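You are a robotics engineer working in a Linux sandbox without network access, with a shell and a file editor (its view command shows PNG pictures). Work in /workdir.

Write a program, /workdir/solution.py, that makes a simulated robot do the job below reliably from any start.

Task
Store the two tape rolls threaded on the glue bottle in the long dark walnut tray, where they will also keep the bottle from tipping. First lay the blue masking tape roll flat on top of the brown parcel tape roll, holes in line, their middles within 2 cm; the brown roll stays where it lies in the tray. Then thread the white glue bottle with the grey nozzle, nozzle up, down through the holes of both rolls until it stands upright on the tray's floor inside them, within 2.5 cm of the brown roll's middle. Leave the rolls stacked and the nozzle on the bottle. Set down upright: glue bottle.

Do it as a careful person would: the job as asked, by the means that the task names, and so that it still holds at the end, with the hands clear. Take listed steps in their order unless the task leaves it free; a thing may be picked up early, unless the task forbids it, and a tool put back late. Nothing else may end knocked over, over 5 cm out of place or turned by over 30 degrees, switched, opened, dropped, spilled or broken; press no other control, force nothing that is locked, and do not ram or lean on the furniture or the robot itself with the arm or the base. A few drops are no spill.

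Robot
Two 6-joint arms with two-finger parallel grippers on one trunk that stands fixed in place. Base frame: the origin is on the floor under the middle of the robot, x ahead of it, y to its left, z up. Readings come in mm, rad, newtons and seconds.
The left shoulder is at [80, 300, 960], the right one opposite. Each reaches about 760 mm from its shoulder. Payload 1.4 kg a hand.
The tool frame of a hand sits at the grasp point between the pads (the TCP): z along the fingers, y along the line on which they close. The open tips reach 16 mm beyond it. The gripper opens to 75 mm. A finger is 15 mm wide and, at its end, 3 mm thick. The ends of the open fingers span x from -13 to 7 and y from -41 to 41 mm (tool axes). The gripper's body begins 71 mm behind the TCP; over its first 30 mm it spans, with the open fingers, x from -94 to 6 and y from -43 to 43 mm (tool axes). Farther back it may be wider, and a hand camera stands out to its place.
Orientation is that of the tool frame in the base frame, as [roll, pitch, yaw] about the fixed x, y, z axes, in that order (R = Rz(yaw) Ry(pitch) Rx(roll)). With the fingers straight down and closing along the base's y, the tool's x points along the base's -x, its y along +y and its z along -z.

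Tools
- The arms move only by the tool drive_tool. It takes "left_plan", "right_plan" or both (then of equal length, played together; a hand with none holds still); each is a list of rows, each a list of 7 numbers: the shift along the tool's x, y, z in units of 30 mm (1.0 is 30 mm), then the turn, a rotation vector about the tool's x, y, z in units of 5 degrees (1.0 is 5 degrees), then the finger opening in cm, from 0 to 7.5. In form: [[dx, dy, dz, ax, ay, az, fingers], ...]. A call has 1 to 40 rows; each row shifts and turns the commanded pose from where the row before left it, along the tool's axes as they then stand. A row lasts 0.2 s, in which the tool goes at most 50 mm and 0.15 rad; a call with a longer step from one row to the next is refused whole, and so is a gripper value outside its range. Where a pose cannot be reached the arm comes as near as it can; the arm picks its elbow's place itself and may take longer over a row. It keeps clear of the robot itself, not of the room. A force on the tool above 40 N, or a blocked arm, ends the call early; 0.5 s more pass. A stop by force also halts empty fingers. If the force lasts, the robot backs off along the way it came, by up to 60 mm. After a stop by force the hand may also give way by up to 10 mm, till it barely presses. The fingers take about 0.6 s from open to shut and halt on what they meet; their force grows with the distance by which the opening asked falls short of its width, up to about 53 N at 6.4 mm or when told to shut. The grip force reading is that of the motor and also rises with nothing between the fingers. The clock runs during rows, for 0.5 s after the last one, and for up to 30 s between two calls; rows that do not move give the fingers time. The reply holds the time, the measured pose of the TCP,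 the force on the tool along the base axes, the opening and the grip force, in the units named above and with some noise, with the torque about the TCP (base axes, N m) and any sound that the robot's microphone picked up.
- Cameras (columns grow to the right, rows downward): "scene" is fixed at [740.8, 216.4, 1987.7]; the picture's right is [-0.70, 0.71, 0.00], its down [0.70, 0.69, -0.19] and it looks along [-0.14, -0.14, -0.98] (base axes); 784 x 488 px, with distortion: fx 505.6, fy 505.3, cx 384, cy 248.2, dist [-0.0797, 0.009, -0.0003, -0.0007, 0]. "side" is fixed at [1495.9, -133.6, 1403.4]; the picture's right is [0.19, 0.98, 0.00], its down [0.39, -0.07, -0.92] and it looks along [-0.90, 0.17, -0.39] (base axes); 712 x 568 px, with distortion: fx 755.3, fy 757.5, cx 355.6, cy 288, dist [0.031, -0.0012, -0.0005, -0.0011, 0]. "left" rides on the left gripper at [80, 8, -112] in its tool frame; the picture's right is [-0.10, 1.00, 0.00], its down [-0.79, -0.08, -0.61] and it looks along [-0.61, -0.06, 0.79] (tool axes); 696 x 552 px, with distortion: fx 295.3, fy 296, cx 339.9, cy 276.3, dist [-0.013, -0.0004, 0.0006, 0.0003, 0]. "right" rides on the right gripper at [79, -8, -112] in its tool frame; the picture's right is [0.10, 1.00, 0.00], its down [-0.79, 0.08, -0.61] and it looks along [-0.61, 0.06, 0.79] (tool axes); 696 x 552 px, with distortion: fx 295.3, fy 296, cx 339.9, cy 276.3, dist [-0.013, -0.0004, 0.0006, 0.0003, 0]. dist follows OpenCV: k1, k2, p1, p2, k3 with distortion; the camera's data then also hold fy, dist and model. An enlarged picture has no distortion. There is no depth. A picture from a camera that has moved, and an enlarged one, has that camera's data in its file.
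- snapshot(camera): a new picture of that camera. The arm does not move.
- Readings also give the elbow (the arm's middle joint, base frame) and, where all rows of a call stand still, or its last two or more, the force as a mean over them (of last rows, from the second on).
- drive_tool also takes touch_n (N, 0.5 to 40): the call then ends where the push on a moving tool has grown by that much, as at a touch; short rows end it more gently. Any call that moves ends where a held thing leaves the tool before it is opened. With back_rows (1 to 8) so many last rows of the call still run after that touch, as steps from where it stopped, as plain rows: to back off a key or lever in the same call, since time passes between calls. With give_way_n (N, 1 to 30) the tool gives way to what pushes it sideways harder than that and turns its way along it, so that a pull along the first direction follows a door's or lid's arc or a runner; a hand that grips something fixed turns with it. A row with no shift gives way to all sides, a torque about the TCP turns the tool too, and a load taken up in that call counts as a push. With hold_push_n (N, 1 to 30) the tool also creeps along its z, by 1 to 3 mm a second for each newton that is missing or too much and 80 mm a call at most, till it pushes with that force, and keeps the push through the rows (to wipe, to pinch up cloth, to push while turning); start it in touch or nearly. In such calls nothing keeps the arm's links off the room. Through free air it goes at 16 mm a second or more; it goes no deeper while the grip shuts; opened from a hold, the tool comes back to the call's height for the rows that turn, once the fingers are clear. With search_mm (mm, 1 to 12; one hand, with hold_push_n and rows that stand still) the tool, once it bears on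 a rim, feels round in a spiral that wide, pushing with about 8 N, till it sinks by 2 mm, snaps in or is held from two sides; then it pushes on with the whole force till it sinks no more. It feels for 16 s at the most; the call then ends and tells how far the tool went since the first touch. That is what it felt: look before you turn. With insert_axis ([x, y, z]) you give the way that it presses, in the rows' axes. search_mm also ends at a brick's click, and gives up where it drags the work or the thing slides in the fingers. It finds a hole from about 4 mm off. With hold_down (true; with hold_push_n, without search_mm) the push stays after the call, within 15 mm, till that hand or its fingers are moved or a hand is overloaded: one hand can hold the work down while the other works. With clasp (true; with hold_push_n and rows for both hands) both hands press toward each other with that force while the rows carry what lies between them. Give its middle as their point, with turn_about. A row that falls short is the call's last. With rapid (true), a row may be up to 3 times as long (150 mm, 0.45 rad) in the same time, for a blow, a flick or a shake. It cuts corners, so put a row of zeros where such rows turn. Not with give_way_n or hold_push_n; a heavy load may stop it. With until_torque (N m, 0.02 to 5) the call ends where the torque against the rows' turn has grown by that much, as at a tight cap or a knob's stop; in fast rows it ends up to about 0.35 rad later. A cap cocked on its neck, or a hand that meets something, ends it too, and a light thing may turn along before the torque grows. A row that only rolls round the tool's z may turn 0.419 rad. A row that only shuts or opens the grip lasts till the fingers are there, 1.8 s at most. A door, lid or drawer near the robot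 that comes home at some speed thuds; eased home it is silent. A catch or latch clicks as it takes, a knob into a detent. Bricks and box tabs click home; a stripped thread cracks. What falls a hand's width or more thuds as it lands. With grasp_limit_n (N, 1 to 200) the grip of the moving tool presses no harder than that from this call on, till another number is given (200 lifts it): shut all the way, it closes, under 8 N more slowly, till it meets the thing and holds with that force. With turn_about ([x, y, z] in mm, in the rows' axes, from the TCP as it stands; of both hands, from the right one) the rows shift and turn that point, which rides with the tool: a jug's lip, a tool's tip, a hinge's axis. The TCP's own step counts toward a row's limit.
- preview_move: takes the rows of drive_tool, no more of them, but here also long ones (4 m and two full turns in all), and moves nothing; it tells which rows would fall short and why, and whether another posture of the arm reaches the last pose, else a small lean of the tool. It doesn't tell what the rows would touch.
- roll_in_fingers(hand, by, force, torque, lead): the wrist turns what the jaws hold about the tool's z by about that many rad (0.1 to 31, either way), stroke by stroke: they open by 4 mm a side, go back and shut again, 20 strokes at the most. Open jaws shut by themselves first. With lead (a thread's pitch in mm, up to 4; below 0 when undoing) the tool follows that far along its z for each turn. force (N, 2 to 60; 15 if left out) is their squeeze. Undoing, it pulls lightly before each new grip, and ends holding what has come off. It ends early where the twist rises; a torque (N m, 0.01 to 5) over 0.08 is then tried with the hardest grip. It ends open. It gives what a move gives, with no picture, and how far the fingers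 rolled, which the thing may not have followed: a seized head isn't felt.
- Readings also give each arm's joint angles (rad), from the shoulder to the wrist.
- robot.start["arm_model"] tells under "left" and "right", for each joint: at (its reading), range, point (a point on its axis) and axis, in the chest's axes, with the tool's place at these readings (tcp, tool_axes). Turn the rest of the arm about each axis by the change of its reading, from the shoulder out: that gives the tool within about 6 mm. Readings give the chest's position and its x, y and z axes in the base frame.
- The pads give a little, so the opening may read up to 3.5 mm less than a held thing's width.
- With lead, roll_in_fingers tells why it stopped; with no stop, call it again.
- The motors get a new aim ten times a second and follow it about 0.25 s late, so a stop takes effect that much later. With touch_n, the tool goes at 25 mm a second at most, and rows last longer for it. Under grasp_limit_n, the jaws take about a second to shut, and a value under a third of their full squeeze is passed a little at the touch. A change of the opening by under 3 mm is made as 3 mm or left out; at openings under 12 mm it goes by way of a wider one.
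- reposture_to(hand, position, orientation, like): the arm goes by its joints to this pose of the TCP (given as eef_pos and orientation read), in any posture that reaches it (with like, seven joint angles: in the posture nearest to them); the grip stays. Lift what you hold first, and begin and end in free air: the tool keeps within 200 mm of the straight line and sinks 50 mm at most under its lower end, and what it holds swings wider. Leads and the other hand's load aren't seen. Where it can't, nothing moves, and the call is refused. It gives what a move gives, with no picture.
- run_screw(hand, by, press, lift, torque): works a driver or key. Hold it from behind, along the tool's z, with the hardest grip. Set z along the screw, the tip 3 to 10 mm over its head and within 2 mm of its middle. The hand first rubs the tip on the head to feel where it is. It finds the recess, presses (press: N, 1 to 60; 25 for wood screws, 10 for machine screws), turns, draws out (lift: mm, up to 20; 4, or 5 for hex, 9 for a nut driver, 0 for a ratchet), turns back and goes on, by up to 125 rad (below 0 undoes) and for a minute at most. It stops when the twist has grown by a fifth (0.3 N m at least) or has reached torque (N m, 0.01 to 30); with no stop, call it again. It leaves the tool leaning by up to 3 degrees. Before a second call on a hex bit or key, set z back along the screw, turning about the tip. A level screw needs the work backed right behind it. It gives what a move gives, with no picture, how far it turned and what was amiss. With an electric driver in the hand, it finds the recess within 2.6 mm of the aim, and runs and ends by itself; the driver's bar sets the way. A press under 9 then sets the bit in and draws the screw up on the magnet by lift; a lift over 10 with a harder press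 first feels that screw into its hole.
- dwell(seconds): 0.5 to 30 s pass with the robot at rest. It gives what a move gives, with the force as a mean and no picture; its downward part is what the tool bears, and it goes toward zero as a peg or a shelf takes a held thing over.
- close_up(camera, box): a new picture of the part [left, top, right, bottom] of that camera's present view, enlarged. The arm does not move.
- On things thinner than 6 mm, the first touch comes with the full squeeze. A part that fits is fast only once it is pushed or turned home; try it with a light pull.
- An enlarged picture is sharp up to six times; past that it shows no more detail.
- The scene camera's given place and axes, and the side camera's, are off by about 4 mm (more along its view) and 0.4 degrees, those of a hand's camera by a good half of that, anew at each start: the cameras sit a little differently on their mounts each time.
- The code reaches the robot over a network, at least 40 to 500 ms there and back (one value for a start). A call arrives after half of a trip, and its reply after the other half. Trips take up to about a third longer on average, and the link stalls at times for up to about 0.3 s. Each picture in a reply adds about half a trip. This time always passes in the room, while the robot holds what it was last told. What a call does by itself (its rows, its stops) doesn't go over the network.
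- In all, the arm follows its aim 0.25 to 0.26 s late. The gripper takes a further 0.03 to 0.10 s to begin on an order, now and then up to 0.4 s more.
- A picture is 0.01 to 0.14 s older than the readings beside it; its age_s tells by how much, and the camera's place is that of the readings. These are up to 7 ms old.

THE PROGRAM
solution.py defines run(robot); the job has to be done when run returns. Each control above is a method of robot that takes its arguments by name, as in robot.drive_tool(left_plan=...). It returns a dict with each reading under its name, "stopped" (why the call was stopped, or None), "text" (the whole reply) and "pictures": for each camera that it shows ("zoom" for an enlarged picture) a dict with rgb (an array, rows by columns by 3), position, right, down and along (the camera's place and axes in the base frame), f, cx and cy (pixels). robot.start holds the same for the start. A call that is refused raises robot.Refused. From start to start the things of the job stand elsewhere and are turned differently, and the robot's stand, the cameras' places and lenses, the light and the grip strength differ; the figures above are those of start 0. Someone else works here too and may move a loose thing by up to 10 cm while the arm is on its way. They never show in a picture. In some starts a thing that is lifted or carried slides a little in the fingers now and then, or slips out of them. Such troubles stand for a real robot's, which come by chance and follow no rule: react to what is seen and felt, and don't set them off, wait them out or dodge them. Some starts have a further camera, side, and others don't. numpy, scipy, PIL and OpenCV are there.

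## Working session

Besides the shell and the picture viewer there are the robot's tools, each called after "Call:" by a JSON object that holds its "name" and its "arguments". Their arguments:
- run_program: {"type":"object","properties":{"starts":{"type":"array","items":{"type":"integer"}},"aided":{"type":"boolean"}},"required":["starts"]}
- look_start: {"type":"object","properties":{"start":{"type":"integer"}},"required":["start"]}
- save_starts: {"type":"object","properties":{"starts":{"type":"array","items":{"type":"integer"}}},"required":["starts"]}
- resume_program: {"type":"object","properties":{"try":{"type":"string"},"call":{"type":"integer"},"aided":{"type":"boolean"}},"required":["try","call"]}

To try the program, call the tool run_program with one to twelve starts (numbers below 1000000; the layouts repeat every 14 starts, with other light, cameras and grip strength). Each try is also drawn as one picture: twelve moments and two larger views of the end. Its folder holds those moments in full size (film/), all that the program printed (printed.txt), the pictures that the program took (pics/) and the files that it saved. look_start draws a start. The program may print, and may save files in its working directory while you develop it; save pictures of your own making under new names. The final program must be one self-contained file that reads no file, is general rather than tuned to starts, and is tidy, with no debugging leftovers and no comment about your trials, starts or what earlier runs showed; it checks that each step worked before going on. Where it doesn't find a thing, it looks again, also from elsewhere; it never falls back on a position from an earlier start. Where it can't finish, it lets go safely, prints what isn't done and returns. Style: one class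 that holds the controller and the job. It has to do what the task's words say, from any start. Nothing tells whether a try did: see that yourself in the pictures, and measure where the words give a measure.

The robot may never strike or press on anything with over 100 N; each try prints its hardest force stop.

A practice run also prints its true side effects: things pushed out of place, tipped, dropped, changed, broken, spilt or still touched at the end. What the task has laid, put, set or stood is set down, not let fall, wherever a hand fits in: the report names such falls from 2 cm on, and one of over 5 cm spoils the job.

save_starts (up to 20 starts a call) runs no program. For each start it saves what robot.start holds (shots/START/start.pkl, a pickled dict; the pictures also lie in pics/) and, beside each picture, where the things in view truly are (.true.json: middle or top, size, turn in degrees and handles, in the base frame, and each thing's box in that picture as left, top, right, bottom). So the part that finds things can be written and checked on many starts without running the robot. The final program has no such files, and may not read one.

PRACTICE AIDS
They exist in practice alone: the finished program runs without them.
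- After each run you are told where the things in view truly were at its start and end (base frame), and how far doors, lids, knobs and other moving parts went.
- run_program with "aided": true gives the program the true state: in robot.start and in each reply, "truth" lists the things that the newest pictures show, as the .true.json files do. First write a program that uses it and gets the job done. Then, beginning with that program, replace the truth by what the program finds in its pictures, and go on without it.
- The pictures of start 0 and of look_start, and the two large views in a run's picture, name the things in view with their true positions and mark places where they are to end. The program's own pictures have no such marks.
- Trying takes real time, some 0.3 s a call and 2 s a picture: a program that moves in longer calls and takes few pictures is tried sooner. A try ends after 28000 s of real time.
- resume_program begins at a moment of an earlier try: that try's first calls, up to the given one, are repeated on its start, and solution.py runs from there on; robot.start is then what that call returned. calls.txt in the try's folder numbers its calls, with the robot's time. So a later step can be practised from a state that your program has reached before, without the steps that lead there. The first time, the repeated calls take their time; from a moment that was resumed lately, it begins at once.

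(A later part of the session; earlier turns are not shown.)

View /workdir/runs/022_start56/film.png

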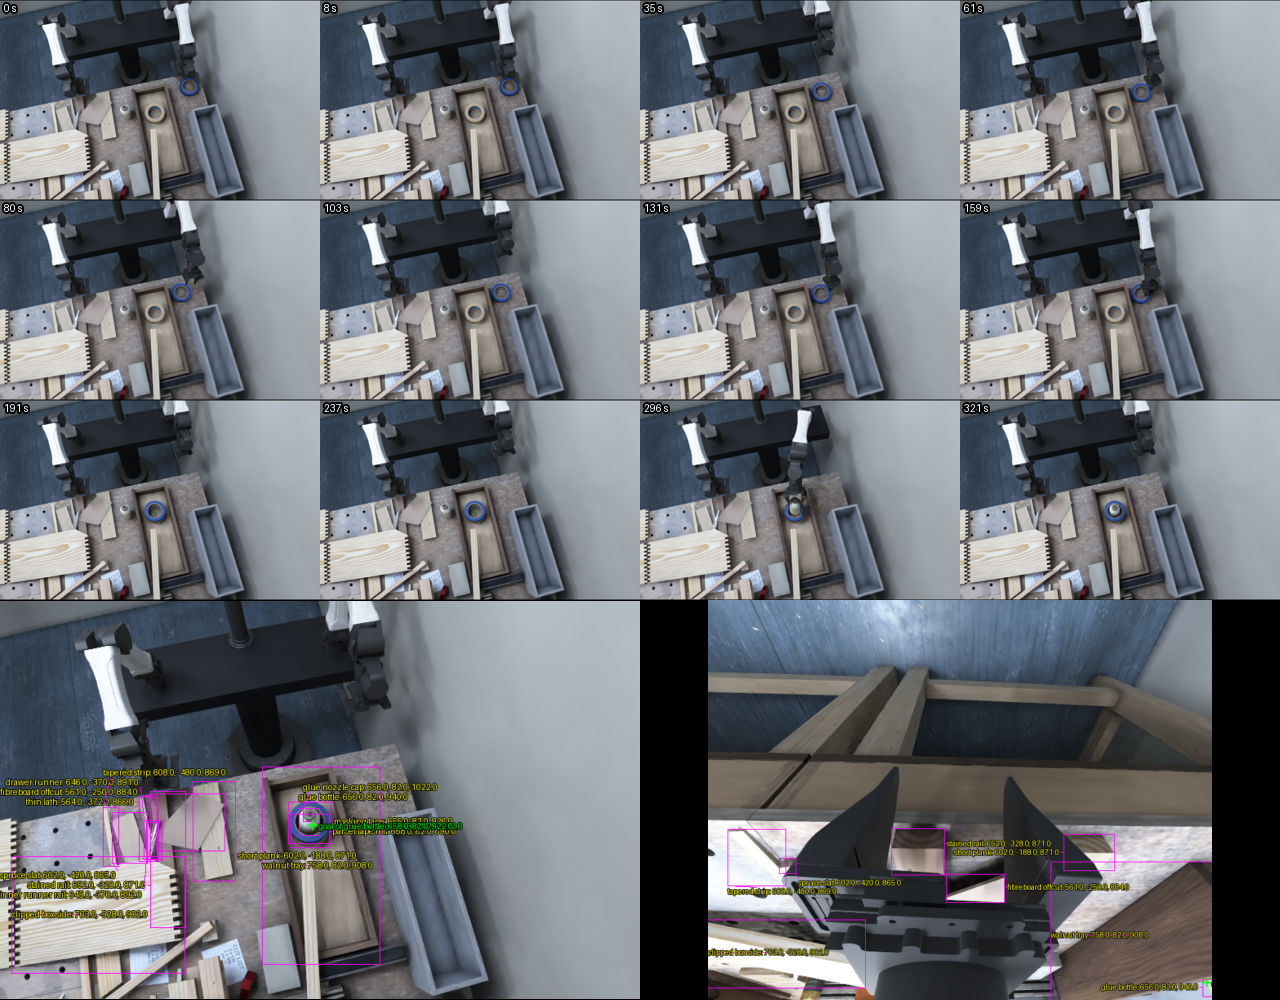

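View /workdir/runs/022_start58/film.png

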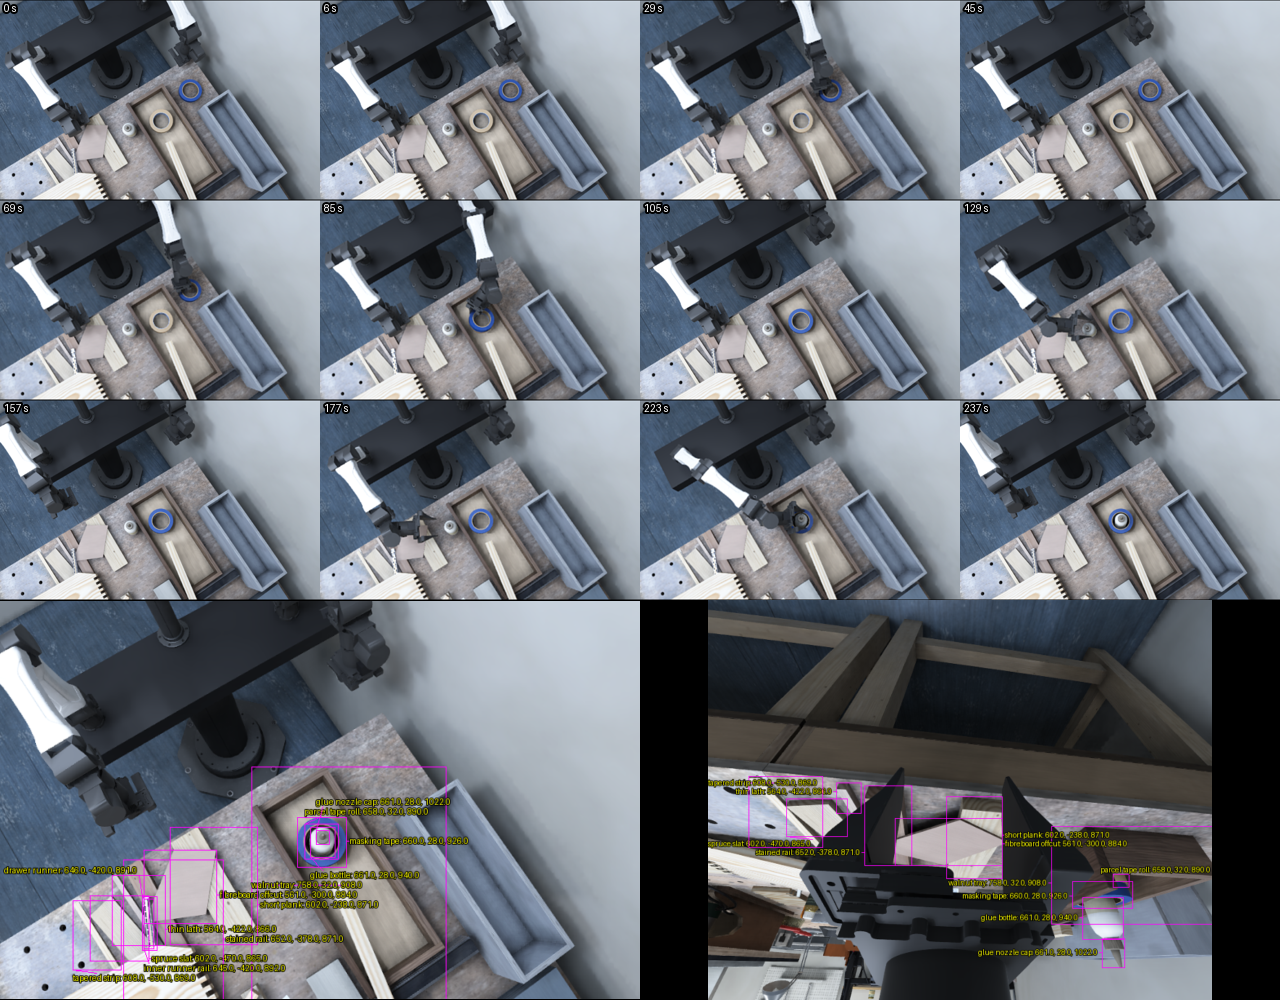

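```bash
cd /workdir && cmp solution.py final_v3.py && echo unchanged; for d in runs/021_start* runs/022_start*; do n=$(grep -vc '^Done' $d/printed.txt); [ "$n" != 0 ] && { echo "== $d"; grep -v '^Done' $d/printed.txt | cut -c1-90; }; done; grep -L 'Done: standing' runs/02[12]_start*/printed.txt; sed -n 1,135p runs/022_start56/calls.txt | awk '{printf "%s:%s:%s ", $1,$2,substr($4,1,5)}'
```

```text
unchanged
== runs/021_start54
Backing out: stopped in row 6 (left hand): the held thing left the tool; the commanded pos
Backing out: stopped in row 5 (left hand): the held thing left the tool; the commanded pos
Backing out: stopped in row 5 (left hand): the held thing left the tool; the commanded pos
Backing out: stopped in row 5 (left hand): the held thing left the tool; the commanded pos
== runs/022_start56
Backing out: the blue roll is no longer where it was.
Backing out: the blue roll has slipped.
While backing out: the blue roll has slipped.
Backing out: stopped in row 5 (left hand): the held thing left the tool; the commanded pos
Backing out: the blue roll has slipped.
While backing out: the blue roll has slipped.
Backing out: stopped in row 6 (left hand): the held thing left the tool; the commanded pos
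== runs/022_start58
Backing out: stopped in row 6 (left hand): the held thing left the tool; the commanded pos
Backing out: stopped in row 5 (right hand): the held thing left the tool; the commanded po
== runs/022_start61
Backing out: the blue roll is no longer where it was.
1:0.1:snaps 2:1.6:close 3:2.1:snaps 4:4.5:close 5:5.3:snaps 6:7.3:close 7:7.9:snaps 8:9.2:close 9:9.8:close 10:10.5:close 11:11.2:close 12:11.9:close 13:17.0:drive 14:17.2:close 15:17.8:snaps 16:18.3:snaps 17:21.1:drive 18:21.3:snaps 19:23.1:drive 20:24.1:drive 21:25.0:drive 22:25.1:snaps 23:25.7:close 24:28.1:drive 25:30.9:drive 26:31.1:snaps 27:32.7:close 28:34.4:close 29:35.0:snaps 30:36.2:close 31:36.9:close 32:37.5:close 33:38.3:close 34:39.0:close 35:39.6:close 36:44.5:drive 37:44.7:close 38:45.2:snaps 39:45.8:snaps 40:48.5:drive 41:48.7:snaps 42:50.3:drive 43:51.2:drive 44:51.4:snaps 45:53.6:drive 46:53.8:snaps 47:56.0:drive 48:56.2:snaps 49:58.2:drive 50:58.4:snaps 51:61.3:dwell 52:61.5:snaps 53:64.2:drive 54:67.5:drive 55:67.7:snaps 56:69.5:close 57:70.1:snaps 58:71.4:close 59:72.1:close 60:72.8:close 61:73.5:close 62:74.2:close 63:74.8:close 64:79.7:drive 65:79.9:close 66:80.4:snaps 67:81.0:snaps 68:83.7:drive 69:83.8:snaps 70:85.6:drive 71:86.5:drive 72:87.4:drive 73:87.6:snaps 74:89.7:drive 75:89.9:snaps 76:92.1:drive 77:92.3:snaps 78:94.8:drive 79:95.1:snaps 80:97.8:drive 81:99.0:drive 82:99.9:repos 83:103.1:drive 84:103.3:snaps 85:105.0:close 86:105.7:snaps 87:107.0:close 88:107.7:close 89:108.4:close 90:109.1:close 91:109.7:close 92:110.4:close 93:115.3:drive 94:115.5:close 95:116.0:snaps 96:116.6:snaps 97:119.2:drive 98:119.3:snaps 99:121.0:drive 100:121.2:snaps 101:123.1:drive 102:123.3:snaps 103:125.3:drive 104:125.5:snaps 105:127.5:drive 106:127.8:snaps 107:130.8:dwell 108:131.0:snaps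 109:133.7:drive 110:137.2:drive 111:137.3:snaps 112:139.0:close 113:139.6:snaps 114:140.9:close 115:141.5:close 116:142.2:close 117:142.9:close 118:143.6:close 119:144.3:close 120:149.2:drive 121:149.4:close 122:149.9:snaps 123:150.5:snaps 124:153.1:drive 125:153.3:snaps 126:154.9:drive 127:155.8:drive 128:156.7:drive 129:157.0:snaps 130:159.0:drive 131:159.2:snaps 132:161.2:drive 133:161.4:snaps 134:163.5:drive 135:163.7:snaps 
```

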